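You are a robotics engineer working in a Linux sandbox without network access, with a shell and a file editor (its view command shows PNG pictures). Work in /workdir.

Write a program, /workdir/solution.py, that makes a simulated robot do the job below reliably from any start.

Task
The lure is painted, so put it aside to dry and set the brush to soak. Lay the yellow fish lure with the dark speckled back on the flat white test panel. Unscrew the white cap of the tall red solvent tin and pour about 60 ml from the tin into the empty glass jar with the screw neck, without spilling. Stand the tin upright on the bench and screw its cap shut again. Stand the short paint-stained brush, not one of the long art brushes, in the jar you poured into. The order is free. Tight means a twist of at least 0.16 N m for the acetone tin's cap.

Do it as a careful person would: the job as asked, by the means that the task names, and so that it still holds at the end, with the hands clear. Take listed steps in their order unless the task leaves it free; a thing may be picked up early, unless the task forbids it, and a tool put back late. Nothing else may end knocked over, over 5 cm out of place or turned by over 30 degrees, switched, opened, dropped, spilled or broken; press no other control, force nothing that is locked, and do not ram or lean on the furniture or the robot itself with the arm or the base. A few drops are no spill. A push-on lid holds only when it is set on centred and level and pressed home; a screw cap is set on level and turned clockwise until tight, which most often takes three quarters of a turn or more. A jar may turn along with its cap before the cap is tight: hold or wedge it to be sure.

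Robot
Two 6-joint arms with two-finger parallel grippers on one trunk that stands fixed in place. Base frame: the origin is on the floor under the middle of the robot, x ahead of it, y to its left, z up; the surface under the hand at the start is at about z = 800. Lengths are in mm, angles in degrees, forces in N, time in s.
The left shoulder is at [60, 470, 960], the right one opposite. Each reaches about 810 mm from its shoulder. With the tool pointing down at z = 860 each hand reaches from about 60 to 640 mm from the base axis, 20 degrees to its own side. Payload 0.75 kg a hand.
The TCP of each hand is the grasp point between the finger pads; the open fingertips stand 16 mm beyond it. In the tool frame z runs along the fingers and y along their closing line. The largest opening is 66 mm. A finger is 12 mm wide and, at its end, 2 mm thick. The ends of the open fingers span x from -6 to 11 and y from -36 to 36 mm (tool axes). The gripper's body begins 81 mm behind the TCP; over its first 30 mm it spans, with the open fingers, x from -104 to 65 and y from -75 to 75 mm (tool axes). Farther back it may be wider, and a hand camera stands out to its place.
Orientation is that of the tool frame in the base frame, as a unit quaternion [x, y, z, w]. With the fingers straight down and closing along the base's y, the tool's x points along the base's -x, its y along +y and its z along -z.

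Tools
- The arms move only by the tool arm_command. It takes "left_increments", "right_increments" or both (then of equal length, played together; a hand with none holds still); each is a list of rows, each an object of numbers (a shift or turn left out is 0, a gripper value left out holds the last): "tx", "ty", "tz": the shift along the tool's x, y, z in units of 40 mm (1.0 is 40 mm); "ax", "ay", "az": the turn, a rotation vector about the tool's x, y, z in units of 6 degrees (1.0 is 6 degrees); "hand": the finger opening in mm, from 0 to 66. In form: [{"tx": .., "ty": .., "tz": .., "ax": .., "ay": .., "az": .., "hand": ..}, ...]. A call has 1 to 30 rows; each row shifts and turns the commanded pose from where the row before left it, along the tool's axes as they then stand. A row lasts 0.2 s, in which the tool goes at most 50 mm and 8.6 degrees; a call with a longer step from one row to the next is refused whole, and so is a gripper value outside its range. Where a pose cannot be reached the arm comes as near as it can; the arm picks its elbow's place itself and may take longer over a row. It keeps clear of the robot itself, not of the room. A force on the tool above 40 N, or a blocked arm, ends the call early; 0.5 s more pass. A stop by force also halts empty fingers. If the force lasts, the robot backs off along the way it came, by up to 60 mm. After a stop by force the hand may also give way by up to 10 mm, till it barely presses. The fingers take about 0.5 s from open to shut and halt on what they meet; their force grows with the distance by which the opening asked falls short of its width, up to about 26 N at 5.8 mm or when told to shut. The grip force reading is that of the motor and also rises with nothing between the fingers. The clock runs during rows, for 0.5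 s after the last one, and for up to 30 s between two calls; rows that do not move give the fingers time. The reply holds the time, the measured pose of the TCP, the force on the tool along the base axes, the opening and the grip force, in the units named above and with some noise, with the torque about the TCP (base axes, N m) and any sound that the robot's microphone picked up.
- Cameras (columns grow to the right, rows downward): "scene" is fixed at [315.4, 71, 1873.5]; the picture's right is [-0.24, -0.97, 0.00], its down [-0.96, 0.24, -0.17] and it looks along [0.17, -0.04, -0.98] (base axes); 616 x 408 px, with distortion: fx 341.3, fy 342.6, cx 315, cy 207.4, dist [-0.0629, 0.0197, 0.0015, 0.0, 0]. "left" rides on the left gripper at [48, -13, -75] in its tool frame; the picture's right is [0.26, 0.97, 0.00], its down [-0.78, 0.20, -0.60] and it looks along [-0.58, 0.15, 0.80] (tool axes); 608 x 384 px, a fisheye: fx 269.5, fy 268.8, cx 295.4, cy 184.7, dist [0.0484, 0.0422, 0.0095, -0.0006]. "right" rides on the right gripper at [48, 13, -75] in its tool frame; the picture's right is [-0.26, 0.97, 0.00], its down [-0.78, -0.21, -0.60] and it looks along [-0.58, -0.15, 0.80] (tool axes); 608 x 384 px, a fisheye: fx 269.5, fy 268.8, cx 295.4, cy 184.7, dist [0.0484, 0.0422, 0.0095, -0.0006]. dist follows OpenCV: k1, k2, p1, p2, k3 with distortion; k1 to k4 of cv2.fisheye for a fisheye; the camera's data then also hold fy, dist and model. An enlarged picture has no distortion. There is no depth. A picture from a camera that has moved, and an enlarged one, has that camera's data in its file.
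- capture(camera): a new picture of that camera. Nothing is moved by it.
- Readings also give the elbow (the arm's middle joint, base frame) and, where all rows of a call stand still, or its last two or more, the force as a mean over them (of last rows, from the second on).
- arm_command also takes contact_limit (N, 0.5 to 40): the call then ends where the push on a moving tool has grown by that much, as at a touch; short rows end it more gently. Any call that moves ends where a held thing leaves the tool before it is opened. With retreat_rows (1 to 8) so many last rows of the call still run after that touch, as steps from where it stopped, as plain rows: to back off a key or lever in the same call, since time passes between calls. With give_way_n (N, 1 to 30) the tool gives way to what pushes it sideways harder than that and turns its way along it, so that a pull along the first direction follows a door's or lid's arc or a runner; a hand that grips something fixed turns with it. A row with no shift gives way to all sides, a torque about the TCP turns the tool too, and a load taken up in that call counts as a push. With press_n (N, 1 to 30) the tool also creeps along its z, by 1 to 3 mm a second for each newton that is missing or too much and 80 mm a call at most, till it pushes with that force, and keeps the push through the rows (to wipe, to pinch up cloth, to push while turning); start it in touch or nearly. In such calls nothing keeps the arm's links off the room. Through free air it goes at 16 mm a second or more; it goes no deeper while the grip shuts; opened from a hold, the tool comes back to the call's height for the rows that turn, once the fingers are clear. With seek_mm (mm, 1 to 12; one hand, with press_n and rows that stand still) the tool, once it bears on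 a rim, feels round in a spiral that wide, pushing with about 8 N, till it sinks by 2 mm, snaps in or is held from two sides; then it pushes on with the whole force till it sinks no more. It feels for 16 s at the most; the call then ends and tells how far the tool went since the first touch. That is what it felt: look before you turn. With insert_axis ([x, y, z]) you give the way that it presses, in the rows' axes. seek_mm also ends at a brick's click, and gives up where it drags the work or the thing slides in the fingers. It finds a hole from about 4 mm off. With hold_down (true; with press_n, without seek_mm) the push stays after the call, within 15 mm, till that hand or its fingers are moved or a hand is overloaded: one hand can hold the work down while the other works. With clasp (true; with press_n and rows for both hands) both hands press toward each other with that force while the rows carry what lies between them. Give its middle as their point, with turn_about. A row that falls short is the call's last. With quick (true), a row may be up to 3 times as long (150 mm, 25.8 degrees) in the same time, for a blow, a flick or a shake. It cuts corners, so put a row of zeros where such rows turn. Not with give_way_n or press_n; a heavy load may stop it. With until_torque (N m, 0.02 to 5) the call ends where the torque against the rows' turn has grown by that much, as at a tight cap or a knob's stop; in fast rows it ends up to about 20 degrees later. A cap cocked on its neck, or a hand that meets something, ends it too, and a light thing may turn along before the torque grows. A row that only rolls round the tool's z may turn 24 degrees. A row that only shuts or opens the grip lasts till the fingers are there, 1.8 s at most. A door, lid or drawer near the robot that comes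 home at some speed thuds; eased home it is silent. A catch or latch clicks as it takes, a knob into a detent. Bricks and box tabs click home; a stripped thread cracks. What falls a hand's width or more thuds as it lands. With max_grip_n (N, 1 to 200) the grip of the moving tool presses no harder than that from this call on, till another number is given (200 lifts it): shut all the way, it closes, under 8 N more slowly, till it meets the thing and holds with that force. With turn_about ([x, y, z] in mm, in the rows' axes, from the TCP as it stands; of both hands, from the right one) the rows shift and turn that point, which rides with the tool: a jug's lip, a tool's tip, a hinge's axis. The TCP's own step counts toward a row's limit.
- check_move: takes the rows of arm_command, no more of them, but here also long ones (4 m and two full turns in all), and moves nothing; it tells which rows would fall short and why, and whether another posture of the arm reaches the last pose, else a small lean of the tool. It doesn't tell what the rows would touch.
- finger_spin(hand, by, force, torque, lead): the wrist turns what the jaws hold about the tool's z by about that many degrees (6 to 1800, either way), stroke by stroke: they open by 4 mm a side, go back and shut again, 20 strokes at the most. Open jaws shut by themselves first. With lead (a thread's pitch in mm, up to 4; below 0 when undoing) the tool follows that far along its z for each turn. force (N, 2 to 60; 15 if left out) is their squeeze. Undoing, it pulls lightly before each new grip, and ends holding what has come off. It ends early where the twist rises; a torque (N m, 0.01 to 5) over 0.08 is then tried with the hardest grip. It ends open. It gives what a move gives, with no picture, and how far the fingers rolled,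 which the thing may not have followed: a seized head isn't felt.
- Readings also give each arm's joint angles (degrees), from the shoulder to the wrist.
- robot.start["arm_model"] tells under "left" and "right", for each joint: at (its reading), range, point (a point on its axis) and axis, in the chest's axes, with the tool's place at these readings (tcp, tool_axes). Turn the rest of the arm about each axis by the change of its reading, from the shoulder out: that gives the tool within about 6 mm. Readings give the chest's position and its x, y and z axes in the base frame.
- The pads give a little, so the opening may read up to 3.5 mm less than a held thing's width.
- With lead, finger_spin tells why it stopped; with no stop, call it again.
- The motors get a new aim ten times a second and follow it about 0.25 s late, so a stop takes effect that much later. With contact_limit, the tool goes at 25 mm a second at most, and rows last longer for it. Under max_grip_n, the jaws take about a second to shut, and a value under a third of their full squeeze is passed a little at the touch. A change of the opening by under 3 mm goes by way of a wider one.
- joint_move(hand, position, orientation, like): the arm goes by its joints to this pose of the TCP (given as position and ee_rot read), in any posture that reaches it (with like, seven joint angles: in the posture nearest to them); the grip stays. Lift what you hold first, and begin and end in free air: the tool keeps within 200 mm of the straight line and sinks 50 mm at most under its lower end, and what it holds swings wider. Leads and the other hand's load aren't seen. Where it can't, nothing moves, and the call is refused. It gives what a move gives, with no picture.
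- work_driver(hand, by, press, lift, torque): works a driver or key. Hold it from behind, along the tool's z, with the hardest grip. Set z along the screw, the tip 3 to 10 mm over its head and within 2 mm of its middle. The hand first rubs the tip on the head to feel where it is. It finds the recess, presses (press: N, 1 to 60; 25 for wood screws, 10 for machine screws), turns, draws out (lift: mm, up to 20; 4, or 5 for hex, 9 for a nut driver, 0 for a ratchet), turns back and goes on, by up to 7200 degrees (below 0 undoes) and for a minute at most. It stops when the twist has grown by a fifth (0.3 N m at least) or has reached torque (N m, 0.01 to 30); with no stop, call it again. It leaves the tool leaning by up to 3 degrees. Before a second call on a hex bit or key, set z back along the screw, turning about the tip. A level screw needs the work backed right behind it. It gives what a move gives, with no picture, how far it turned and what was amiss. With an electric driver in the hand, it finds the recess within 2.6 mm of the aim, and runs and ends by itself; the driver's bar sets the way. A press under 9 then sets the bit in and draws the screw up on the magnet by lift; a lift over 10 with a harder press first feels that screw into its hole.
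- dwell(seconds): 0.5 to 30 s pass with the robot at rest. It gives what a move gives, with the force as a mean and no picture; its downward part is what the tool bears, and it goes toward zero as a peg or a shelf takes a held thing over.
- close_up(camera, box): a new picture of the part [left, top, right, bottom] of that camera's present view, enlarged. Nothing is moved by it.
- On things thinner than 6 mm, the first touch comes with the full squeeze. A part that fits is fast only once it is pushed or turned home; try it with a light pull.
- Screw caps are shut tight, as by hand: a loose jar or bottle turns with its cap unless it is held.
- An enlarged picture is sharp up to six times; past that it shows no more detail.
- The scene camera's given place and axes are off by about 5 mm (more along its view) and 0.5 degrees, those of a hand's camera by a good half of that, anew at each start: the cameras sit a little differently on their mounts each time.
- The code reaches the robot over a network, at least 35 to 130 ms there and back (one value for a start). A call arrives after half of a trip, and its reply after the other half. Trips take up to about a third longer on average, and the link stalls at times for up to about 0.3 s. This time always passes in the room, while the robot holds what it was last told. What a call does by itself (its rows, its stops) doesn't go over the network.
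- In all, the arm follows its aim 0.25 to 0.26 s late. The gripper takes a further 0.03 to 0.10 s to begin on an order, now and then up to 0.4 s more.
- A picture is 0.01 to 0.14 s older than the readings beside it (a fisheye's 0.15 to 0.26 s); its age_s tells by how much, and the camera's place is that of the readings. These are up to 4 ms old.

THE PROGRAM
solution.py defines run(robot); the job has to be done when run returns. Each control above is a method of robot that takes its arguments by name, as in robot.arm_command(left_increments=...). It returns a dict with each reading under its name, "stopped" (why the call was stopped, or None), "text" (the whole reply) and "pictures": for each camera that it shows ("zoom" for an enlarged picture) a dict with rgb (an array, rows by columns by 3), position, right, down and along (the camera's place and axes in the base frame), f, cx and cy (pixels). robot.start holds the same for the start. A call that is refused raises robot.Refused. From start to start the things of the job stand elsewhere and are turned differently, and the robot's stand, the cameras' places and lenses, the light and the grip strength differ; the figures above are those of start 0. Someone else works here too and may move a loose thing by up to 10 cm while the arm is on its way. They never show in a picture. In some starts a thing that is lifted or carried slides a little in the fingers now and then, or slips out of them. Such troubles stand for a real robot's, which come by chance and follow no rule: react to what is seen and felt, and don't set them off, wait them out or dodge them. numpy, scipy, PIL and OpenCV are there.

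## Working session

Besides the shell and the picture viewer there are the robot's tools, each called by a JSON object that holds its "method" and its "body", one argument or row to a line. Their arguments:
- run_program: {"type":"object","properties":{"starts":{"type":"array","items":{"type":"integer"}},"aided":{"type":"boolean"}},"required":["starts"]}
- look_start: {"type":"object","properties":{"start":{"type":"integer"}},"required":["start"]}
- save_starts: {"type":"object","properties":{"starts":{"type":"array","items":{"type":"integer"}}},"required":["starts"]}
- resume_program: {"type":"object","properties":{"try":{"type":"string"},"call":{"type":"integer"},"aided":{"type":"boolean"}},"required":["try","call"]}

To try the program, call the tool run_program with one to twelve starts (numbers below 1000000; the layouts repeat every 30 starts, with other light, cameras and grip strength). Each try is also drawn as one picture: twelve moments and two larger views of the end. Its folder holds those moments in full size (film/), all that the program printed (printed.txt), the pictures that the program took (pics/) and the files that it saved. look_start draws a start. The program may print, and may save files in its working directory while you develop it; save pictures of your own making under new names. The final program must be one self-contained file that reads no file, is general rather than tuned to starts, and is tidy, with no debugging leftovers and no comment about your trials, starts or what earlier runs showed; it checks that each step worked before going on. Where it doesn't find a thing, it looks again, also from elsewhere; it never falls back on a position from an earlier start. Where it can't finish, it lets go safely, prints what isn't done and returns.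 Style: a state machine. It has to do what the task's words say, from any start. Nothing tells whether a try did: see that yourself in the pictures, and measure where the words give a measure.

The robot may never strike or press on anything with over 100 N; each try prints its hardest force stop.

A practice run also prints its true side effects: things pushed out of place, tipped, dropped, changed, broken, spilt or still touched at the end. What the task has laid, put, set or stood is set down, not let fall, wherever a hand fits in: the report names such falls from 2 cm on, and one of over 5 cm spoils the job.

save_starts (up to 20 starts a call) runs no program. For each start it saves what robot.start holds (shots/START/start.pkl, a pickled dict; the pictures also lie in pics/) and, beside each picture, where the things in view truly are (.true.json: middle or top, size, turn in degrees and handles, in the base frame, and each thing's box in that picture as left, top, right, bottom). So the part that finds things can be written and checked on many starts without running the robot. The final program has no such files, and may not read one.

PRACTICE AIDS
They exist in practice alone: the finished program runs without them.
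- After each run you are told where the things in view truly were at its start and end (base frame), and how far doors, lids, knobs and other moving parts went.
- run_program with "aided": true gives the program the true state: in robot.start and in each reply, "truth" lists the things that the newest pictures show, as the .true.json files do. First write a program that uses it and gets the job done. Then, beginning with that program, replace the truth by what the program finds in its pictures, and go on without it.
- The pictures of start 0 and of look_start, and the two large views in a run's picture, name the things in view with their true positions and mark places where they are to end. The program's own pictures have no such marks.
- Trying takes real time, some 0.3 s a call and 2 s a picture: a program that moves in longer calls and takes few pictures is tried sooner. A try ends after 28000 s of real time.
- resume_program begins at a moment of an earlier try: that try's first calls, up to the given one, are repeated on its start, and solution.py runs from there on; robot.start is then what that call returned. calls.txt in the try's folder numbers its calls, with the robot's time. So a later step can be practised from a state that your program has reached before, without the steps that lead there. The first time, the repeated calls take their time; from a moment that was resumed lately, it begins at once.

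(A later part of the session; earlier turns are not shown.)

```bash
cd /workdir && ls && wc -l src/*.py dev/*.py
```

```text
dev
pics
runs
shots
solution.py
src
start0
view
   243 src/00_geometry.py
   184 src/10_rig.py
   166 src/15_vision.py
    39 src/16_gauge.py
   207 src/20_arm.py
   131 src/30_space.py
   557 src/40_job.py
   127 dev/base.py
     4 dev/build.py
    10 dev/common.py
    19 dev/data.py
    57 dev/exp.py
    24 dev/fit1.py
    22 dev/fric.py
     9 dev/fric2.py
    12 dev/gshape.py
    85 dev/harness.py
    16 dev/lev0.py
    11 dev/lev1.py
    13 dev/mont.py
    36 dev/plan0.py
    27 dev/reg0.py
    93 dev/reg1.py
  1539 dev/sol.py
    13 dev/t1.py
     9 dev/t2.py
    25 dev/t3.py
    16 dev/t4.py
  3694 total
```

```bash
cd /workdir && cat src/00_geometry.py src/10_rig.py
```

```text
"""Put the lure on the test panel, pour solvent into the jar, shut the tin and soak the brush.

Lengths are in mm and angles in degrees; poses are 4 x 4 matrices in the base frame.
"""
from collections import namedtuple

import cv2
import numpy as np
from scipy.optimize import least_squares
from scipy.spatial.transform import Rotation

BENCH = 800.0
UP = np.array([0.0, 0.0, 1.0])


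class Trouble(Exception):
    """A step did not work out."""


# ---------------------------------------------------------------- geometry

def rot(vector):
    return cv2.Rodrigues(np.radians(np.asarray(vector, float)))[0]


def rotvec(matrix):
    return np.degrees(Rotation.from_matrix(matrix[:3, :3]).as_rotvec())


def pose(position=(0, 0, 0), axes=None):
    T = np.eye(4)
    T[:3, 3] = position
    if axes is not None:
        T[:3, :3] = axes[:3, :3]
    return T


def twist(six):
    return pose(six[:3], rot(six[3:]))


def untwist(T):
    return np.r_[T[:3, 3], rotvec(T)]


def inverse(T):
    return pose(-T[:3, :3].T @ T[:3, 3], T[:3, :3].T)


def apply(T, points):
    return np.asarray(points, float) @ T[:3, :3].T + T[:3, 3]


def shifted(T, by):
    return pose(T[:3, 3] + by, T)


def between(A, B, share):
    turn = rot(rotvec(A[:3, :3].T @ B[:3, :3]) * share)
    return pose(A[:3, 3] + (B[:3, 3] - A[:3, 3]) * share, A[:3, :3] @ turn)


def norm(v):
    return np.linalg.norm(v, axis=-1)


def unit(v):
    v = np.asarray(v, float)
    return v / (norm(v)[..., None] + 1e-12)


def gap(A, B):
    """Distance and angle between two poses."""
    six = untwist(inverse(A) @ B)
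    return norm(six[:3]), norm(six[3:])


def angle(a, b):
    return np.degrees(np.arccos(np.clip(unit(a) @ unit(b), -1, 1)))


def swing(a, b):
    """The least rotation that takes direction a to direction b."""
    return rot(unit(np.cross(a, b)) * angle(a, b))


def heading(yaw):
    yaw = np.radians(yaw)
    return np.stack([np.cos(yaw), np.sin(yaw), np.zeros_like(yaw)], -1)


def bearing(v):
    return np.degrees(np.arctan2(v[1], v[0]))


def at_height(point, z):
    return np.array([point[0], point[1], z], float)


LEVEL = np.array([[0.0, 0, 1], [0, 1, 0], [-1, 0, 0]])


def aim(yaw, pitch, roll=0.0):
    """Tool axes with the fingers heading to yaw and pitched down; unrolled, the camera is below."""
    return rot([0, 0, yaw]) @ rot([0, pitch, 0]) @ rot([roll, 0, 0]) @ LEVEL


def jacobian(function, x, step=0.01):
    base = function(x)
    return np.stack([(function(x + step * e) - base) / step for e in np.eye(len(x))], -1)


class View:
    """A picture with its lens and the pose T of its camera."""

    def __init__(self, picture):
        axes = np.column_stack([picture["right"], picture["down"], picture["along"]])
        self.rgb = picture["rgb"]
        self.given = pose(picture["position"], Rotation.from_matrix(axes).as_matrix())
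        self.T = self.given
        self.f = np.array([picture["f"], picture.get("fy", picture["f"])])
        self.c = np.array([picture["cx"], picture["cy"]])
        self.k = np.array(picture.get("dist", np.zeros(5)), float)
        self.fisheye = picture.get("model") == "fisheye"

    @property
    def eye(self):
        return self.T[:3, 3]

    def project(self, points):
        d, k = apply(inverse(self.T), points), self.k
        if self.fisheye:
            r = np.hypot(d[..., 0], d[..., 1]) + 1e-9
            t = np.minimum(np.arctan2(r, d[..., 2]), 1.6)
            u = t * t
            xy = d[..., :2] * (t * (1 + u * (k[0] + u * (k[1] + u * (k[2] + u * k[3])))) / r)[..., None]
        else:
            depth = np.maximum(d[..., 2], 1.0)
            x, y = d[..., 0] / depth, d[..., 1] / depth
            u = x * x + y * y
            g = 1 + u * (k[0] + u * (k[1] + u * k[4]))
            xy = np.stack([x * g + 2 * k[2] * x * y + k[3] * (u + 2 * x * x),
                           y * g + 2 * k[3] * x * y + k[2] * (u + 2 * y * y)], -1)
        return xy * self.f + self.c

    def holds(self, pixels):
        """Which of the pixels lie in the picture."""
        inside = ((pixels > 1) & (pixels < np.array(self.rgb.shape[1::-1]) - 2)).all(-1)
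        return inside & (norm((pixels - self.c) / self.f) < 1.2) if self.fisheye else inside

    def sample(self, points, image=None):
        """The colours at a 2-D array of points, and which of the points are in view."""
        pixels = self.project(points).astype(np.float32)
        image = self.rgb if image is None else image
        colours = cv2.remap(np.asarray(image, np.float32), pixels, None, cv2.INTER_LINEAR,
                            borderMode=cv2.BORDER_REPLICATE)
        return colours, self.holds(pixels)

    def slide(self, points, z):
        """Moves points along their lines of sight to the height z."""
        d = np.asarray(points, float) - self.eye
        return self.eye + d * ((z - self.eye[2]) / d[..., 2])[..., None]


def grid(xs, ys, z):
    x, y = np.meshgrid(xs, ys, indexing="ij")
    return np.stack([x, y, np.full(x.shape, float(z))], -1)


def blur(image, sigma, weight=None):
    if weight is None:
        return cv2.GaussianBlur(image, (0, 0), sigma)
    weight = weight.astype(np.float32)
    total = blur(weight, sigma) + 1e-4
    if image.ndim == 3:
        weight, total = weight[..., None], total[..., None]
    return blur(image * weight, sigma) / total


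def disc(radius):
    return cv2.getStructuringElement(cv2.MORPH_ELLIPSE, (2 * radius + 1, 2 * radius + 1))


def shrink(mask, radius):
    return cv2.erode(mask.astype(np.uint8), disc(radius), borderValue=0) > 0


def grow(mask, radius):
    return cv2.dilate(mask.astype(np.uint8), disc(radius)) > 0


def vertex(before, peak, after):
    """Offset of the top of the parabola through three equally spaced values."""
    return np.clip(0.5 * (before - after) / np.minimum(before - 2 * peak + after, -1e-9), -1, 1)


class Chain:
    """Kinematics of one arm: waist, shoulder, elbow and a roll-pitch-roll wrist."""

    def __init__(self, model, chest):
        points = np.array(model["point"]) + chest
        self.shoulder, elbow, wrist = points[1], points[3], points[5]
        self.upper, self.fore = norm(elbow - self.shoulder), norm(wrist - elbow)
        self.hand = norm(np.array(model["tcp"]) + chest - wrist)
        self.crook = 11.23
        self.sign = np.sign(model["axis"][0][2])
        self.limits = np.delete(np.array(model["range"]), 2, 0)

    def frames(self, q):
        """Elbow, wrist and tool pose."""
        R = rot([0, 0, self.sign * q[0]])
        elbow = self.shoulder + R @ rot([0, q[1] + self.crook, 0])[:, 2] * self.upper
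        R = R @ rot([0, q[1] + q[2] - 90, 0])
        wrist = elbow + R[:, 0] * self.fore
        R = R @ rot([self.sign * q[3], 0, 0]) @ rot([0, q[4], 0]) @ rot([self.sign * q[5], 0, 0]) @ LEVEL
        return elbow, wrist, pose(wrist + R[:, 2] * self.hand, R)

    def forward(self, q):
        return self.frames(q)[2]

    def solve(self, T, near=None):
        """The joint angles for a tool pose, with the wrist nearest to near; None if too far off."""
        w = T[:3, 3] - T[:3, 2] * self.hand - self.shoulder
        a, b, d = self.upper, self.fore, norm(w)
        if not 100 < d < a + b - 1:
            return None
        rise = np.degrees(np.arcsin(w[2] / d))
        lean = 90 - rise - np.degrees(np.arccos((a * a + d * d - b * b) / (2 * a * d))) - self.crook
        dip = np.degrees(np.arccos((b * b + d * d - a * a) / (2 * b * d))) - rise
        M = (rot([0, 0, bearing(w)]) @ rot([0, dip, 0])).T @ T[:3, :3] @ LEVEL.T
        options = []
        for s in (1, -1):
            wrist = np.degrees([self.sign * np.arctan2(s * M[1, 0], -s * M[2, 0]),
                                s * np.arccos(np.clip(M[0, 0], -1, 1)),
                                self.sign * np.arctan2(s * M[0, 1], s * M[0, 2])])
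            options.append(np.r_[self.sign * bearing(w), lean, dip + 90 - lean, wrist])
        return min(options, key=lambda q: abs(q[3]) if near is None else abs(q - near).sum())

    def easy(self, q):
        """Whether a posture keeps off the joints' ends and off the stretched elbow."""
        if q is None:
            return False
        return bool((q > self.limits[:, 0] + 3).all() and (q < self.limits[:, 1] - 3).all() and 48 < q[2] < 158)
# ---------------------------------------------------------------- self-calibration

def texture(colours, seen):
    """Fine detail of a picture, free of its brightness and colour cast."""
    level = np.log(colours + 12)
    detail = (blur(level, 1.1, seen) - blur(level, 3.2, seen)) * seen[..., None]
    return detail / np.sqrt(1 + (detail ** 2).sum(-1, keepdims=True) / 0.12 ** 2)


def robot_mask(rgb):
    """The broad dark parts of a hand camera's picture: fingers, arms and the floor."""
    red = blur(rgb[..., 0], 1.5)
    dark = (red < 0.45 * np.percentile(red, 80)).astype(np.uint8)
    return grow(cv2.morphologyEx(dark, cv2.MORPH_OPEN, np.ones((13, 13))), 4)


class BenchMap:
    """The bench top as the scene camera sees it, for matching the hand cameras' pictures."""

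    STEP, PATCH = 1.25, 8

    def __init__(self, views):
        self.given = views[0].given
        self.cells = grid(np.arange(200, 900, self.STEP), np.arange(-620, 620, self.STEP), BENCH)
        self.detail = np.zeros(self.cells.shape, np.float32)
        for view in views:
            colours, seen = view.sample(self.cells)
            inner = shrink(seen, 2)
            self.detail[inner] = texture(colours, seen)[inner]

    def world(self, cells, error):
        """Where cells of the map truly lie, given the error of the scene camera's pose."""
        T = self.given @ twist(error)
        d = (cells - self.given[:3, 3]) @ (self.given[:3, :3] @ T[:3, :3].T)
        return T[:3, 3] + d * ((BENCH - T[2, 3]) / d[..., 2])[..., None]

    def matches(self, view, error, doubt, choices):
        """Pairs of a ray of the view and a cell that looks alike, within doubt degrees of it."""
        h, height = self.PATCH, view.eye[2] - BENCH
        coarse = self.world(self.cells[::8, ::8], error)
        sharp = norm(coarse - view.eye) ** 2 < 6 * height * view.f[0]
        rows, columns = np.nonzero(sharp & view.holds(view.project(coarse)))
        if len(rows) < 20:
            return np.zeros((0, 3)), np.zeros((0, 3))
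        top, left = 8 * rows.min(), 8 * columns.min()
        points = self.world(self.cells[top:8 * rows.max() + 8, left:8 * columns.max() + 8], error)
        layers, seen = view.sample(points, np.dstack([view.rgb, robot_mask(view.rgb)]))
        spread = norm(points - view.eye) ** 2 / height
        seen &= (layers[..., 3] < 0.1) & (spread < 6 * view.f[0])
        detail = texture(layers[..., :3], seen)
        corner = sum(cv2.cornerMinEigenVal(detail[..., c].copy(), 7) for c in range(3)) * shrink(seen, 5)
        corner *= shrink(np.ones_like(seen), h + 1)
        spots = np.argwhere((corner == cv2.dilate(corner, np.ones((13, 13)))) & (corner > 0))
        rays, cells, used = [], [], {}
        for i, j in spots[np.argsort(-corner[spots[:, 0], spots[:, 1]])]:
            block = (i // 50, j // 50)
            used[block] = used.get(block, 0) + 1
            if used[block] > 4:
                continue
            reach = int(min(90, 6 + np.radians(doubt) * spread[i, j]) / self.STEP) + h
            a, b = max(0, top + i - reach), max(0, left + j - reach)
            S = cv2.matchTemplate(self.detail[a:top + i + reach + 1, b:left + j + reach + 1],
                                  detail[i - h:i + h + 1, j - h:j + h + 1], cv2.TM_CCORR_NORMED)
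            peaks = np.argwhere(((S == cv2.dilate(S, np.ones((5, 5)))) & (S > 0.6))[1:-1, 1:-1]) + 1
            for y, x in peaks[np.argsort(-S[peaks[:, 0], peaks[:, 1]])[:choices]]:
                fine = [vertex(*S[y - 1:y + 2, x]), vertex(*S[y, x - 1:x + 2]), 0]
                rays.append(unit(apply(inverse(view.T), points[i, j])))
                cells.append(self.cells[a + h + y, b + h + x] + self.STEP * np.array(fine))
        return np.reshape(rays, (-1, 3)), np.reshape(cells, (-1, 3))


def likely_turns(rays, targets, count):
    """The small rotations that bring most rays onto their targets."""
    a, b = np.random.default_rng(0).integers(len(rays), size=(2, 20000))
    span = norm(rays[a] - rays[b])
    good = np.nonzero((span > 0.25) & (abs(span - norm(targets[a] - targets[b])) < 0.05 * span))[0][:3000]

    def frames(v):
        x, y = unit(v[a[good]] + v[b[good]]), unit(v[a[good]] - v[b[good]])
        return np.stack([x, y, np.cross(x, y)], -1)

    turns = frames(targets) @ frames(rays).transpose(0, 2, 1)
    turns = turns[np.trace(turns, axis1=1, axis2=2) > 1 + 2 * np.cos(np.radians(12))]
    cosines = turns.reshape(-1, 9) @ (targets[:, :, None] * rays[:, None, :]).reshape(-1, 9).T
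    votes = np.exp((cosines - 1) / np.radians(0.8) ** 2).sum(1)
    return turns[np.argsort(-votes)[:count]]


class Rig:
    """A Kalman filter for what the readings get wrong.

    It holds the error of the scene camera's pose and, for each arm, the joints' zero errors, their
    present play and the error of the camera's mount. It learns from the marks on the bench that both
    the scene camera and a hand camera see.
    """

    SCENE = [5, 5, 8, 0.5, 0.5, 0.5]
    ZERO = [0.8, 0.6, 0.8, 3, 3, 3]
    PLAY = [0.15, 0.12, 0.15, 0.25, 0.2, 0.25]
    MOUNT = [2.5, 2.5, 4, 0.25, 0.25, 0.25]
    FIRST = {"left": 6, "right": 24}

    def __init__(self, chains):
        self.chains = chains
        self.x = np.zeros(42)
        self.P = np.diag(np.array(self.SCENE + 2 * (self.ZERO + self.PLAY + self.MOUNT)) ** 2)
        self.map = None

    def offsets(self, side, x=None):
        x = (self.x if x is None else x)[self.FIRST[side]:]
        return x[:6] + x[6:12]

    def tool(self, side, q, read, x=None):
        """The true pose of something on the hand, from its pose by the readings."""
        chain = self.chains[side]
        return chain.forward(q + self.offsets(side, x)) @ inverse(chain.forward(q)) @ read

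    def camera(self, side, q, view, x=None):
        x = self.x if x is None else x
        if side == "scene":
            return view.given @ twist(x[:6])
        return self.tool(side, q, view.given, x) @ twist(x[self.FIRST[side] + 12:][:6])

    def moved(self, side, turned):
        """The play of a joint is forgotten as it turns."""
        play = self.FIRST[side] + 6 + np.arange(6)
        keep = np.ones(42)
        keep[play] = np.exp(-abs(turned) / 40 - abs(turned).max() / 200)
        self.x, self.P = self.x * keep, self.P * np.outer(keep, keep)
        self.P[play, play] += (1 - keep[play] ** 2) * np.square(self.PLAY)

    def _fit(self, side, q, view, rays, cells, x, scales, weights=None):
        """Robust Gauss-Newton steps from x; gives the state, its information and the rays' misses."""
        prior = np.linalg.inv(self.P)
        part = np.r_[0:6, self.FIRST[side] + np.arange(18)]

        def predicted(values):
            full = x.copy()
            full[part] = values
            return unit(apply(inverse(self.camera(side, q, view, full)), self.map.world(cells, full[:6])))

        J = np.zeros((len(rays), 3, 42))
        J[..., part] = jacobian(predicted, x[part])
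        for scale in scales:
            miss = rays - predicted(x[part])
            if weights is None:
                weights = 1 / (1 + (np.degrees(norm(miss)) / scale) ** 2) ** 2
            weighted = (J * weights[:, None, None]).reshape(-1, 42) / np.radians(scale) ** 2
            information = prior + weighted.T @ J.reshape(-1, 42)
            x = x + np.linalg.solve(information, weighted.T @ miss.ravel() + prior @ (self.x - x))
            weights = None
        return x, information, np.degrees(norm(rays - predicted(x[part])))

    def doubt(self, side, q, view):
        """Standard error of the direction in which a hand camera looks."""
        back = inverse(self.camera(side, q, view))
        J = jacobian(lambda x: rotvec(back @ self.camera(side, q, view, x)), self.x)
        return np.sqrt(np.trace(J @ self.P @ J.T))

    def learn(self, side, q, view):
        """Takes in a hand camera's picture; gives the number of marks matched, 0 if too few."""
        x, doubt = self.x, self.doubt(side, q, view)
        view.T = self.camera(side, q, view)
        if doubt > 1.0:
            rays, cells = self.map.matches(view, x[:6], min(8.0, 1 + 2.5 * doubt), 3)
            if len(rays) < 20:
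                return 0
            targets = unit(apply(inverse(view.T), self.map.world(cells, x[:6])))
            fits = [self._fit(side, q, view, rays, cells, x, [1.2, 1.0, 0.8, 0.6, 0.5, 0.4, 0.3],
                              1.0 * (norm(rays @ turn.T - targets) < np.radians(1.0)))
                    for turn in likely_turns(rays, targets, 8)]
            if not fits:
                return 0
            x = max(fits, key=lambda fit: (fit[2] < 0.3).sum())[0]
            view.T = self.camera(side, q, view, x)
        rays, cells = self.map.matches(view, x[:6], 1.0, 1)
        count = 0
        if len(rays) >= 12:
            x = self._fit(side, q, view, rays, cells, x, [1.5, 1.0, 0.7, 0.5, 0.4])[0]
            x, information, miss = self._fit(side, q, view, rays, cells, x, [0.3, 0.3, 0.3])
            if (miss < 0.3).sum() >= max(25 if doubt > 1.0 else 10, 0.45 * len(rays)):
                self.x, self.P, count = x, np.linalg.inv(information), int((miss < 0.3).sum())
        view.T = self.camera(side, q, view)
        return count
```

```bash
cd /workdir && cat src/15_vision.py src/16_gauge.py
```

```text
# ---------------------------------------------------------------- finding things
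#
# A thing's look is a list of probes. Each probe is a pair of points in the thing's frame whose
# log colours should differ in a given way. The points of a pair move apart with a tolerance.

BRIGHT, RED, BLUE = np.array([[0.3, 0.4, 0.3], [1, -1, 0], [-0.5, -0.5, 1]])
WARM, ANY = np.array([[1.5, -0.5, 0], [0, 0, 0]])


def probes(inside, inward, outside, outward, colour):
    return np.stack(np.broadcast_arrays(inside, inward, outside, outward, colour), -2).astype(float)


def edge(points, normals, colour=ANY):
    return probes(points, -normals, points, normals, colour)


def stripe(points, normals, half, colour):
    return np.vstack([probes(points, 0, points + s * half * normals, s * normals, colour) for s in (1, -1)])


def patch(inside, outside, colour):
    return probes(inside, 0, outside, 0, colour)


def circle(radius, z, count, first=0.0, span=360.0):
    normals = heading(first + (np.arange(count) + 0.5) * span / count)
    return radius * normals + z * UP, normals


def curve(xs, ys, z, side):
    """Points of a flat curve, with normals to its left (side 1) or right (side -1)."""
    points = np.stack(np.broadcast_arrays(xs, ys, float(z)), -1)
    return points, side * np.cross(UP, unit(np.gradient(points, axis=0)))


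def lure_look():
    xs = [-80, -70, -55, -35, -15, 0, 20, 40, 60, 78]
    belly = curve(xs, [-4.5, -10.5, -16.5, -18.5, -19, -18.5, -16.5, -12.5, -9, -5], 10, -1)
    flank = curve(xs, [2.5, 7, 9.5, 12, 12.5, 12, 10, 6, 4, 2.5], 16, 1)
    back = curve(xs, [3, 10.5, 15, 19.5, 22.5, 21.5, 17, 11.5, 8, 5], 10, 1)
    ends = np.array([[-83, -2, 10], [83, 0, 10]]), np.array([[-1.0, 0, 0], [1, 0, 0]])
    return np.vstack([edge(*belly, 3 * WARM), edge(*flank, 5 * RED)[1:-1], edge(*back, 4 * WARM)[:1],
                      edge(*ends, 4 * WARM), edge(*ends, 4 * WARM),
                      patch(belly[0] - 6 * belly[1], back[0] + 6 * back[1], -4 * BLUE)[1::2]])


def panel_look():
    xs, ys = np.linspace(-44, 44, 6), np.linspace(-32, 32, 6)
    sides = curve(xs, 38, 4, 1), curve(xs, -38, 4, -1), curve(-50.5, ys, 4, 1), curve(50.5, ys, 4, -1)
    return np.vstack([edge(*side, 4 * BRIGHT) for side in sides])


def brush_look():
    handle = curve([-54, -46, -38, -30, -20, -10, 18, 26, 46, 54], 0, 3, 1)
    ends = np.array([[-58.5, 0, 3], [58.5, 0, 3]]), np.array([[-1.0, 0, 0], [1, 0, 0]])
    stain = curve([2, 4, 6, 8], 0, 3, 1)[0]
    bristles = np.array([[x, y, 3] for x in (50, 54) for y in (-3, 3)])
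    return np.vstack([stripe(*handle, np.array([[2.5]] * 8 + [[4.5]] * 2), -2.5 * WARM),
                      edge(*ends, -2.5 * WARM), edge(*ends, -2.5 * WARM),
                      patch(stain, stain - [12, 0, 0], 3 * RED), patch(stain, stain + [16, 0, 0], 3 * RED),
                      patch(bristles, bristles * [-1, 1.5, 1], -2.5 * BRIGHT)])


def tin_look():
    return np.vstack([edge(*circle(15.4, 175, 24), 4 * BRIGHT),
                      patch(circle(8, 175, 12)[0], circle(42, 175, 12)[0], 2 * BRIGHT)])


def flanks(radius, heights, distance, colour=ANY):
    """The outline of an upright cylinder, seen from that distance along its x axis."""
    sides = heading(np.degrees(np.arccos(radius / distance)) * np.array([1, -1]))
    return np.vstack([edge(radius * sides + z * UP, sides, colour) for z in heights])


LOOKS = {
    "lure": (lure_look(), 360), "panel": (panel_look(), 180), "brush": (brush_look(), 360),
    "tin": (tin_look(), 0), "jar": (stripe(*circle(29.4, 100, 32), 0.8, -4 * BRIGHT), 0),
    "cup": (edge(*circle(21, 36, 32), 8 * BLUE + 5 * BRIGHT), 0),
}


# A pose, with the mean score of the worse half of the probes (high if the whole thing shows)
# and that of the better half (high if part of it shows).
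Match = namedtuple("Match", "T whole part")


class Sight:
    """Log colours of one or more pictures from one place; later pictures cover earlier ones."""

    def __init__(self, *views):
        self.layers = [(view, np.log(blur(view.rgb.astype(np.float32), 0.7) + 8)) for view in views]
        self.eye = views[0].eye

    def sample(self, points):
        colours, seen = np.zeros(points.shape, np.float32), np.zeros(points.shape[:2], bool)
        for view, image in self.layers[::-1]:
            few = points.reshape(-1, 3)[::1 + points.size // 3001]
            if view.holds(view.project(few)).any():
                more, inside = view.sample(points, image)
                colours[inside & ~seen] = more[inside & ~seen]
                seen |= inside
            if seen.all():
                break
        return colours, seen

    def scores(self, look, poses, tolerance):
        """How well each probe fits at each pose, from -1 to 1; 0 where it is out of view."""
        local = np.vstack([look[:, 0] + tolerance * look[:, 1], look[:, 2] + tolerance * look[:, 3]])
        colours, seen = self.sample(local @ poses[:, :3, :3].transpose(0, 2, 1) + poses[:, None, :3, 3])
        n = len(look)
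        step = colours[:, :n] - colours[:, n:]
        contrast = np.where(look[:, 4].any(-1), (step * look[:, 4]).sum(-1), 2.5 * norm(step))
        return np.tanh(contrast) * (seen[:, :n] & seen[:, n:])

    def fit(self, look, T, spans, tolerances=(2.5, 1.5, 1.0, 0.8), steps=7):
        """The best match within spans (shifts and turns in the thing's frame) of the pose T."""
        spans, whole, part = np.array(spans, float), 0.0, 0.0
        for tolerance in tolerances:
            axes = [np.linspace(-span, span, steps) if span else [0.0] for span in spans]
            sixes = np.stack(np.meshgrid(*axes), -1).reshape(-1, 6)
            poses = np.tile(np.eye(4), (len(sixes), 1, 1))
            poses[:, :3, 3] = sixes[:, :3]
            poses[:, :3, :3] = Rotation.from_rotvec(np.radians(sixes[:, 3:])).as_matrix()
            scores = self.scores(look, T @ poses, tolerance)
            best = scores.mean(1).argmax()
            worse, better = np.array_split(np.sort(scores[best]), 2)
            T, whole, part = T @ poses[best], max(whole, worse.mean()), max(part, better.mean())
            spans, steps = spans * 2.7 / (steps - 1), 7
        return Match(T, whole, part)

    def scan(self, look, turn, low, high, count):
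        """The likeliest poses of a thing that lies on the bench between the corners low and high."""
        cell, tolerance = (2.0, 4.0) if turn else (1.5, 2.5)
        pairs = np.stack([look[:, 0] + tolerance * look[:, 1], look[:, 2] + tolerance * look[:, 3]], 1)
        pad = int(norm(pairs[..., :2]).max() / cell) + 2
        xs, ys = (low[k] + cell * np.arange(-pad, (high[k] - low[k]) // cell + pad + 1) for k in (0, 1))
        shape, planes = (len(xs) - 2 * pad, len(ys) - 2 * pad), {}
        for z in set(pairs[:, 0, 2]):
            colours, seen = self.sample(grid(xs, ys, BENCH + z))
            colours = np.where(seen[..., None], colours, blur(colours, 6, seen))
            for colour in set(map(tuple, look[pairs[:, 0, 2] == z, 4])):
                planes[z, colour] = blur(colours @ np.float32(colour), 0.6 if turn else 0.4)
        best, best_yaw = np.full(shape, -np.inf), np.zeros(shape)
        for yaw in np.arange(0, max(turn, 1), 7.5):
            total = np.zeros(shape, np.float32)
            offsets = np.round((pairs @ rot([0, 0, yaw]).T)[..., :2] / cell).astype(int) + pad
            for ((i, j), (k, m)), z, colour in zip(offsets, pairs[:, 0, 2], look[:, 4]):
                plane = planes[z, tuple(colour)]
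                step = plane[i:i + shape[0], j:j + shape[1]] - plane[k:k + shape[0], m:m + shape[1]]
                total += np.clip(step, -1, 1, out=step)
            best_yaw[total > best] = yaw
            best = np.maximum(best, total)
        peaks = np.argwhere(best == cv2.dilate(best, np.ones((15, 15))))
        peaks = peaks[np.argsort(-best[peaks[:, 0], peaks[:, 1]])[:count]]
        return [pose([xs[i + pad], ys[j + pad], BENCH], rot([0, 0, best_yaw[i, j]])) for i, j in peaks]

    def search(self, name, low, high, count=5):
        """Matches of the named thing, the best first."""
        look, turn = LOOKS[name]
        found = []
        for T in self.scan(look, turn, low, high, count):
            ways = [T, T @ twist([0, 0, 0, 0, 0, 180])] if turn == 360 else [T]
            spans = [6, 4, 0, 0, 0, 6] if turn else [2, 2, 0, 0, 0, 0]
            found.append(max((self.fit(look, way, spans) for way in ways), key=lambda match: match.whole))
        return sorted(found, key=lambda match: -match.whole)
class Gauge:
    """Reads the depth of the clear liquid from the side, against a picture taken before the pour."""

    FLOOR, BORE, CELL = 3.5, 33.5, 0.25
    ML_PER_MM = np.pi * BORE ** 2 / 1000

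    def __init__(self, sight, foot):
        toward = sight.eye - foot
        look = np.vstack([flanks(36, range(8, 70, 5), norm(toward[:2])),
                          edge(circle(self.BORE, self.FLOOR, 12, 120, 120)[0], UP),
                          edge(circle(35, 0.5, 12, -50, 100)[0], UP)])
        self.match = sight.fit(look, pose(foot, rot([0, 0, bearing(toward)])), [0, 9, 5, 0, 0, 0],
                               (1.0, 0.7, 0.5), 19)
        self.T = self.match.T
        self.eye = apply(inverse(self.T), sight.eye)
        y, z = np.meshgrid(np.arange(-48, 48, self.CELL), np.arange(72, -20, -self.CELL))
        self.plane = apply(self.T, np.stack([0 * y, y, z], -1))
        self.before = sight.sample(self.plane)[0]

    def along(self, image, arc, heights):
        """The image's values along an arc round the jar's axis, for each height."""
        d = arc + heights[:, None, None] * UP - self.eye
        points = self.eye - d * (self.eye[0] / d[..., :1])
        pixels = np.stack([points[..., 1] + 48, 72 - points[..., 2]], -1) / self.CELL
        return cv2.remap(image, pixels.astype(np.float32), None, cv2.INTER_LINEAR)

    def read(self, sight):
        """The ml in the jar, 0 if no new surface shows, and how like the first picture this one is."""
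        now = sight.sample(self.plane)[0]
        details = [blur(image, 1) - blur(image, 5) for image in (now, self.before)]
        _, likeness, _, at = cv2.minMaxLoc(cv2.matchTemplate(details[0], details[1][16:-16, 16:-16], cv2.TM_CCORR_NORMED))
        now = np.roll(now, (16 - at[1], 16 - at[0]), (0, 1))
        greyer = np.tanh(blur((now - self.before) @ np.float32(BLUE), 2) / 0.2)
        rise = np.roll(blur(greyer, 3), 7, 0) - np.roll(blur(greyer, 3), -7, 0)
        heights = np.arange(self.FLOOR, 55, 0.1)
        far, near = (self.along(rise, circle(self.BORE, 0, 40, first, 130)[0], heights).mean(1) for first in (115, -65))
        scores = near - 2 * far
        self.dbg = scores, now - self.before
        return (self.ML_PER_MM * (heights[scores.argmax()] - self.FLOOR) if scores.max() > 0.7 else 0.0), likeness
```

```bash
cd /workdir && cat src/20_arm.py src/30_space.py
```

```text
# ---------------------------------------------------------------- arms and cameras

class Link:
    """The robot, with its newest readings."""

    def __init__(self, robot):
        self.robot, self.readings = robot, robot.start

    def call(self, name, **arguments):
        try:
            reply = getattr(self.robot, name)(**arguments)
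        except self.robot.Refused as refusal:
            raise Trouble(f"{name} was refused: {refusal}") from refusal
        if "t" in reply:
            self.readings = reply
        return reply


class Arm:
    """One arm, commanded in true poses: it allows for zero errors, sag and friction."""

    def __init__(self, link, rig, side):
        self.link, self.rig, self.side, self.chain = link, rig, side, rig.chains[side]
        self.drift = np.zeros(6)    # the way each joint last moved, -1 to 1
        self.bias = np.zeros(6)     # lag that the friction model leaves unexplained
        self.held = None            # the name of the thing in the hand
        self.hold = pose()          # its pose in the tool frame
        self.firm = 0.0             # the least opening at which it can still be there
        self.resync()

    def reading(self, name):
        return self.link.readings[f"{self.side}_{name}"]

    @property
    def width(self):
        return self.reading("grip_width")

    @property
    def q(self):
        return np.delete(np.array(self.reading("joint angles"), float), 2)

    @property
    def read(self):
        return pose(self.reading("position"), Rotation.from_quat(self.reading("ee_rot")).as_matrix())

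    @property
    def T(self):
        """The true pose of the tool."""
        return self.rig.tool(self.side, self.q, self.read)

    def holding(self):
        return bool(self.held) and self.width > self.firm

    def forward(self, q):
        return self.chain.forward(q + self.rig.offsets(self.side))

    def facing(self, point):
        return bearing(point - self.chain.shoulder)

    def solve(self, T, near=None):
        """The joint readings at which the tool truly has this pose."""
        q = self.chain.solve(T, near)
        return None if q is None else q - self.rig.offsets(self.side)

    def order(self, q, drift):
        """The joint angles to ask for, so that joints that move this way come to rest at q."""
        elbow, wrist, T = self.chain.frames(q)
        out = unit(at_height(wrist - self.chain.shoulder, 0))
        r_elbow, r_wrist, r_tool = (np.array([elbow, wrist, T[:3, 3]]) - self.chain.shoulder) @ out
        load = 2.0 if self.held == "tin" else 0.0
        shoulder = 0.0035 * r_wrist + 0.002 * r_tool + 0.0006 * load * r_tool
        forearm = 0.0003 * load * (r_tool - r_elbow)
        sag = np.array([0, 0.585 * shoulder - 0.12, 0.35 + forearm, 0, 0.0012 * (r_tool - r_wrist), 0])
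        friction = np.array([0.22, 0.415 * shoulder + 0.1, 0.55, 0.25, 0.3, 0.28])
        return q - sag + friction * drift - self.bias

    def resync(self):
        """After a stop, the robot's commanded pose is near the measured one."""
        self.goal, self.command, self.anchored = self.q, self.read, False

    def jump(self, q):
        """Goes to a posture by the joints."""
        turned = q - self.q
        self.bias = np.zeros(6)
        self.drift = np.clip(self.drift + turned / 0.3, -1, 1)
        order = self.order(q, self.drift)
        T = self.chain.forward(order)
        reply = self.link.call("joint_move", hand=self.side, position=T[:3, 3].tolist(),
                               orientation=Rotation.from_matrix(T[:3, :3]).as_quat().tolist(),
                               like=np.insert(order, 2, 0).tolist())
        self.goal, self.command, self.anchored = q, T, True
        self.rig.moved(self.side, turned)
        if reply["stopped"]:
            self.resync()
            raise Trouble(f"the {self.side} arm was {reply['stopped']}")

    def rows(self, rows, **options):
        """Plays any number of rows; gives why they were stopped, or None."""
        for first in range(0, len(rows), 30):
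            increments = {f"{self.side}_increments": rows[first:first + 30]}
            stopped = self.link.call("arm_command", **increments, **options)["stopped"]
            if stopped:
                self.resync()
                return stopped
        return None

    def follow(self, postures, rest=0):
        """Passes through postures, one a row, and rests for some rows."""
        rows, begin = [], self.goal
        for index, q in enumerate(postures):
            drift = np.clip(self.drift + (q - self.goal) / 0.12, -1, 1)
            orders = [self.order(q, drift)]
            if index == 0 and abs(drift - self.drift).max() > 1:
                orders.insert(0, self.order(self.goal, 0.85 * drift + 0.15 * self.drift))
            for order in orders:
                origin, target = self.command, self.chain.forward(order)
                distance, turn = gap(origin, target)
                count = int(max(distance / 48, turn / 8.4)) + 1
                for i in range(count):
                    T = between(origin, target, (i + 1) / count)
                    step = untwist(inverse(self.command) @ T) / [40, 40, 40, 6, 6, 6]
                    rows.append(dict(zip(("tx", "ty", "tz", "ax", "ay", "az"), step.tolist())))
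                    self.command = T
            self.goal, self.drift = q, drift
        rows += [{"tx": 0.0}] * rest
        self.rig.moved(self.side, self.goal - begin)
        stopped = self.rows(rows)
        if stopped:
            raise Trouble(f"the {self.side} arm was {stopped}")

    def roll(self, by, step, lead=0.0, **options):
        """Turns the tool about its z by step degrees a row, going lead mm along it for each turn."""
        count = int(abs(by) / step) + 1
        self.command = self.command @ twist([0, 0, lead * by / 360, 0, 0, by])
        self.goal = self.solve(self.forward(self.goal) @ twist([0, 0, lead * by / 360, 0, 0, 0]), self.goal)
        self.goal[5] += self.chain.sign * by
        return self.rows([{"az": by / count / 6, "tz": lead * by / 360 / count / 40}] * count, **options)

    def line(self, poses, step, turn, begin=None):
        """Postures along straight lines through poses; None if the arm can't follow them."""
        q = self.goal if begin is None else begin
        A, postures = self.forward(q), []
        for B in poses:
            distance, turned = gap(A, B)
            count = int(max(distance / step, turned / turn)) + 1
            for i in range(count):
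                last, q = q, self.solve(between(A, B, (i + 1) / count), q)
                if q is None or abs(q - last).max() > 45:
                    return None
                postures.append(q)
            A = B
        return postures

    def move(self, *poses, speed=100.0, spin=35.0, rest=0):
        """Goes through poses in straight lines, at speed mm/s and spin degrees/s at most."""
        postures = self.line(poses, 0.2 * speed, 0.2 * spin)
        if postures is None:
            raise Trouble(f"the {self.side} arm can't follow its line")
        self.follow(postures, rest)

    def settle(self, T, within=1.5, tries=4):
        """Corrects by the readings till the tool rests at T; gives the distance left."""
        for _ in range(tries):
            distance, turn = gap(self.T, T)
            if distance < within and turn < 0.7 * within:
                break
            q = self.solve(T, self.goal)
            if q is None:
                raise Trouble(f"the {self.side} arm can't reach")
            self.bias += self.q - self.goal
            self.goal = self.q
            self.follow([np.where(abs(q - self.q) > 0.07, q, self.q)])
        return gap(self.T, T)[0]

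    def grip(self, opening, force=200):
        """Sets the fingers; gives the opening that they come to."""
        self.rows([{"hand": float(opening)}, {"tx": 0.0}], max_grip_n=force)
        return self.width


class Eyes:
    """Takes pictures and gives them their true camera poses."""

    def __init__(self, link, rig, arms):
        self.link, self.rig, self.arms = link, rig, arms
        self.latest = {name: View(picture) for name, picture in link.readings["pictures"].items()}

    def place(self, camera, view):
        view.T = self.rig.camera(camera, self.arms[camera].q if camera in self.arms else None, view)
        return view

    def look(self, camera, learn=True):
        view = self.place(camera, View(self.link.call("capture", camera=camera)["pictures"][camera]))
        view.marks = self.rig.learn(camera, self.arms[camera].q, view) if learn and camera in self.arms else 0
        self.latest[camera] = view
        return view

    def zoom(self, camera, points):
        """An enlarged picture of points, from where the camera last looked; None if out of view."""
        whole = self.place(camera, self.latest[camera])
        pixels = whole.project(np.reshape(points, (-1, 3)))
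        size = np.array(whole.rgb.shape[1::-1])
        low, high = np.clip(pixels.min(0), 0, size), np.clip(pixels.max(0) + 1, 0, size)
        if (high - low).min() < 12:
            return None
        reply = self.link.call("close_up", camera=camera, box=np.r_[low, high].astype(int).tolist())
        return self.place(camera, View(reply["pictures"]["zoom"]))
# ---------------------------------------------------------------- room to move

POSTS = {   # things on the bench as upright cylinders: x, y, radius, height
    "lure": [[-62, 0, 24, 25], [-25, 2, 25, 25], [10, 2, 24, 25], [45, 0, 18, 22], [72, 0, 16, 20]],
    "panel": [[x, y, 26, 4] for x in (-30, 30) for y in (-18, 18)],
    "brush": [[x, 0, 12, 7] for x in range(-48, 49, 24)],
    "tin": [[0, 0, 26, 148], [0, 0, 16, 175]],
    "jar": [[0, 0, 36, 82], [0, 0, 31, 100]],
    "cup": [[0, 0, 23, 42]],
}
BALLS = {   # things in a hand as balls: x, y, z, radius
    "lure": [[-76, -2, 10, 12], [-50, 0, 10, 17], [-15, 2, 10, 21], [20, 0, 10, 17], [50, 0, 10, 12], [78, 0, 10, 10]],
    "brush": [[x, 0, 3, 6] for x in range(-54, 55, 18)],
    "tin": [[0, 0, z, 28] for z in (16, 45, 75, 100, 128)] + [[0, 0, 160, 17]],
    "cap": [[0, 0, -10, 18]],
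}
FINGER = np.array([[2, 2, 11, 5], [2, 4, -3, 8], [1, 8, -22, 12], [0, 12, -45, 18], [0, 12, -68, 24]])
GRIPPER = [[0, y, -100, 30] for y in (-52, -18, 18, 52)] + [[-86, 0, -118, 36], [0, 0, -145, 38]]


def placed(T, balls):
    balls = np.array(balls, float)
    return np.column_stack([apply(T, balls[:, :3]), balls[:, 3]])


def apart(balls, others):
    return (norm(balls[:, None, :3] - others[:, :3]) - balls[:, 3:] - others[:, 3]).min()


def cheapest(options, what):
    """Of pairs of a cost and a choice, the best choice."""
    cost, choice = min(options, key=lambda option: option[0], default=(np.inf, None))
    if cost == np.inf:
        raise Trouble(f"there is no way to {what}")
    return choice


class Space:
    """Knows where things stand, and finds ways past them."""

    def __init__(self, arms):
        self.arms, self.things = arms, {}

    def clearance(self, balls, ignore=()):
        least = np.inf
        for name, T in self.things.items():
            if name not in ignore:
                posts = np.array(POSTS[name.split()[0]], float)
                side = norm(balls[:, None, :2] - posts[:, :2] @ T[:2, :2].T - T[:2, 3]) - posts[:, 2]
                over = balls[:, 2:3] - BENCH - posts[:, 3]
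                distance = np.where((side > 0) & (over > 0), np.hypot(side, over), np.maximum(side, over))
                least = min(least, (distance - balls[:, 3:]).min())
        return least

    @staticmethod
    def body(arm, q, opening=None, load=None):
        """Balls round the hand and forearm, and balls round the fingers and their load."""
        elbow, wrist, T = arm.chain.frames(q + arm.rig.offsets(arm.side))
        forearm = np.column_stack([np.linspace(wrist, elbow, 6), np.full(6, 42)])
        hand = placed(T, GRIPPER + [[50, 13 * arm.chain.sign, -85, 21]])
        finger = FINGER + [0, (arm.width if opening is None else opening) / 2, 0, 0]
        ends = [placed(T, finger), placed(T, finger * [1, -1, 1, 1])]
        name, hold = load or (arm.held, arm.hold)
        if name:
            ends.append(placed(T @ hold, BALLS[name]))
        return np.vstack([hand, forearm]), np.vstack(ends)

    def room(self, arm, q, ignore=(), opening=None, load=None):
        """The least distance to the things, and that of the hand's body to the bench."""
        hand, ends = self.body(arm, q, opening, load)
        return min(self.clearance(hand), self.clearance(ends, ignore), (hand[:, 2] - hand[:, 3]).min() - BENCH)

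    def strain(self, arm, poses, **hand):
        """How awkward or tight these poses are; infinite if one of them can't be taken."""
        q, worst = None, 0.0
        for T in poses:
            last, q = q, arm.solve(T, q)
            if not arm.chain.easy(q) or (last is not None and abs(q - last).max() > 120):
                return np.inf
            room = self.room(arm, q, **hand)
            if room < 5:
                return np.inf
            lacks = np.maximum([25 - room, 25 - abs(q[4]), 0.7 * (65 - q[2]), q[2] - 148, 0.2 * (abs(q[5]) - 150)], 0)
            worst = max(worst, (lacks ** 2).sum() / 10)
        return worst

    def margins(self, arm, postures):
        """The room along a way, with the bench and the other arm."""
        other = next(a for a in self.arms.values() if a is not arm)
        obstacle = np.vstack(self.body(other, other.q))
        rooms = []
        for q in postures:
            balls = np.vstack(self.body(arm, q))
            rooms.append(min(self.clearance(balls), apart(balls, obstacle), (balls[:, 2] - balls[:, 3]).min() - BENCH))
        return np.array(rooms)

    def go(self, arm, q):
        """Takes the arm to a posture by its joints, over what is in the way."""
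        def way(first, second):
            stops = [arm.goal, arm.goal - [0, first, 0, 0, 0, 0], q - [0, second, 0, 0, 0, 0], q]
            postures = []
            for a, b in zip(stops, stops[1:]):
                fine = [arm.forward(c) for c in np.linspace(a, b, 9)]
                distance, turn = 8 * np.max([gap(A, B) for A, B in zip(fine, fine[1:])], 0)
                count = np.ceil(max(distance / (30 if arm.held else 44), turn / 8, abs(b - a).max() / 12))
                postures += list(np.linspace(a, b, int(count) + 1)[1:])
            return postures or [q]

        needed = min(30, self.margins(arm, [arm.goal, q]).min() - 3)
        for lifts in [(0, 0), (8, 0), (0, 8), (8, 8), (18, 8), (8, 18), (18, 18), (30, 18), (18, 30), (40, 40)]:
            postures = way(*lifts)
            if self.margins(arm, postures).min() >= needed:
                arm.bias = np.zeros(6)
                arm.follow(postures, rest=1)
                if not arm.anchored or abs(arm.q - q).max() > 6:
                    arm.jump(q)
                    arm.follow([], rest=1)
                return
        raise Trouble(f"the {arm.side} arm finds no way")

    def carry(self, arm, T, low):
        """Takes the load to the tool pose T without tipping it, at the tool height low or above."""
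        for lift in (0, 45, 105):
            poses = [pose(at_height(end[:3, 3], max(low + lift, end[2, 3])), end) for end in (arm.T, T)]
            postures = arm.line(poses + [T], 20, 6)
            if postures and min(self.room(arm, q) for q in postures) >= min(12, self.room(arm, arm.q) - 3,
                                                                            self.room(arm, postures[-1]) - 3):
                arm.bias = np.zeros(6)
                arm.follow(postures, rest=1)
                return
        raise Trouble(f"the {arm.side} arm finds no way for its load")
```

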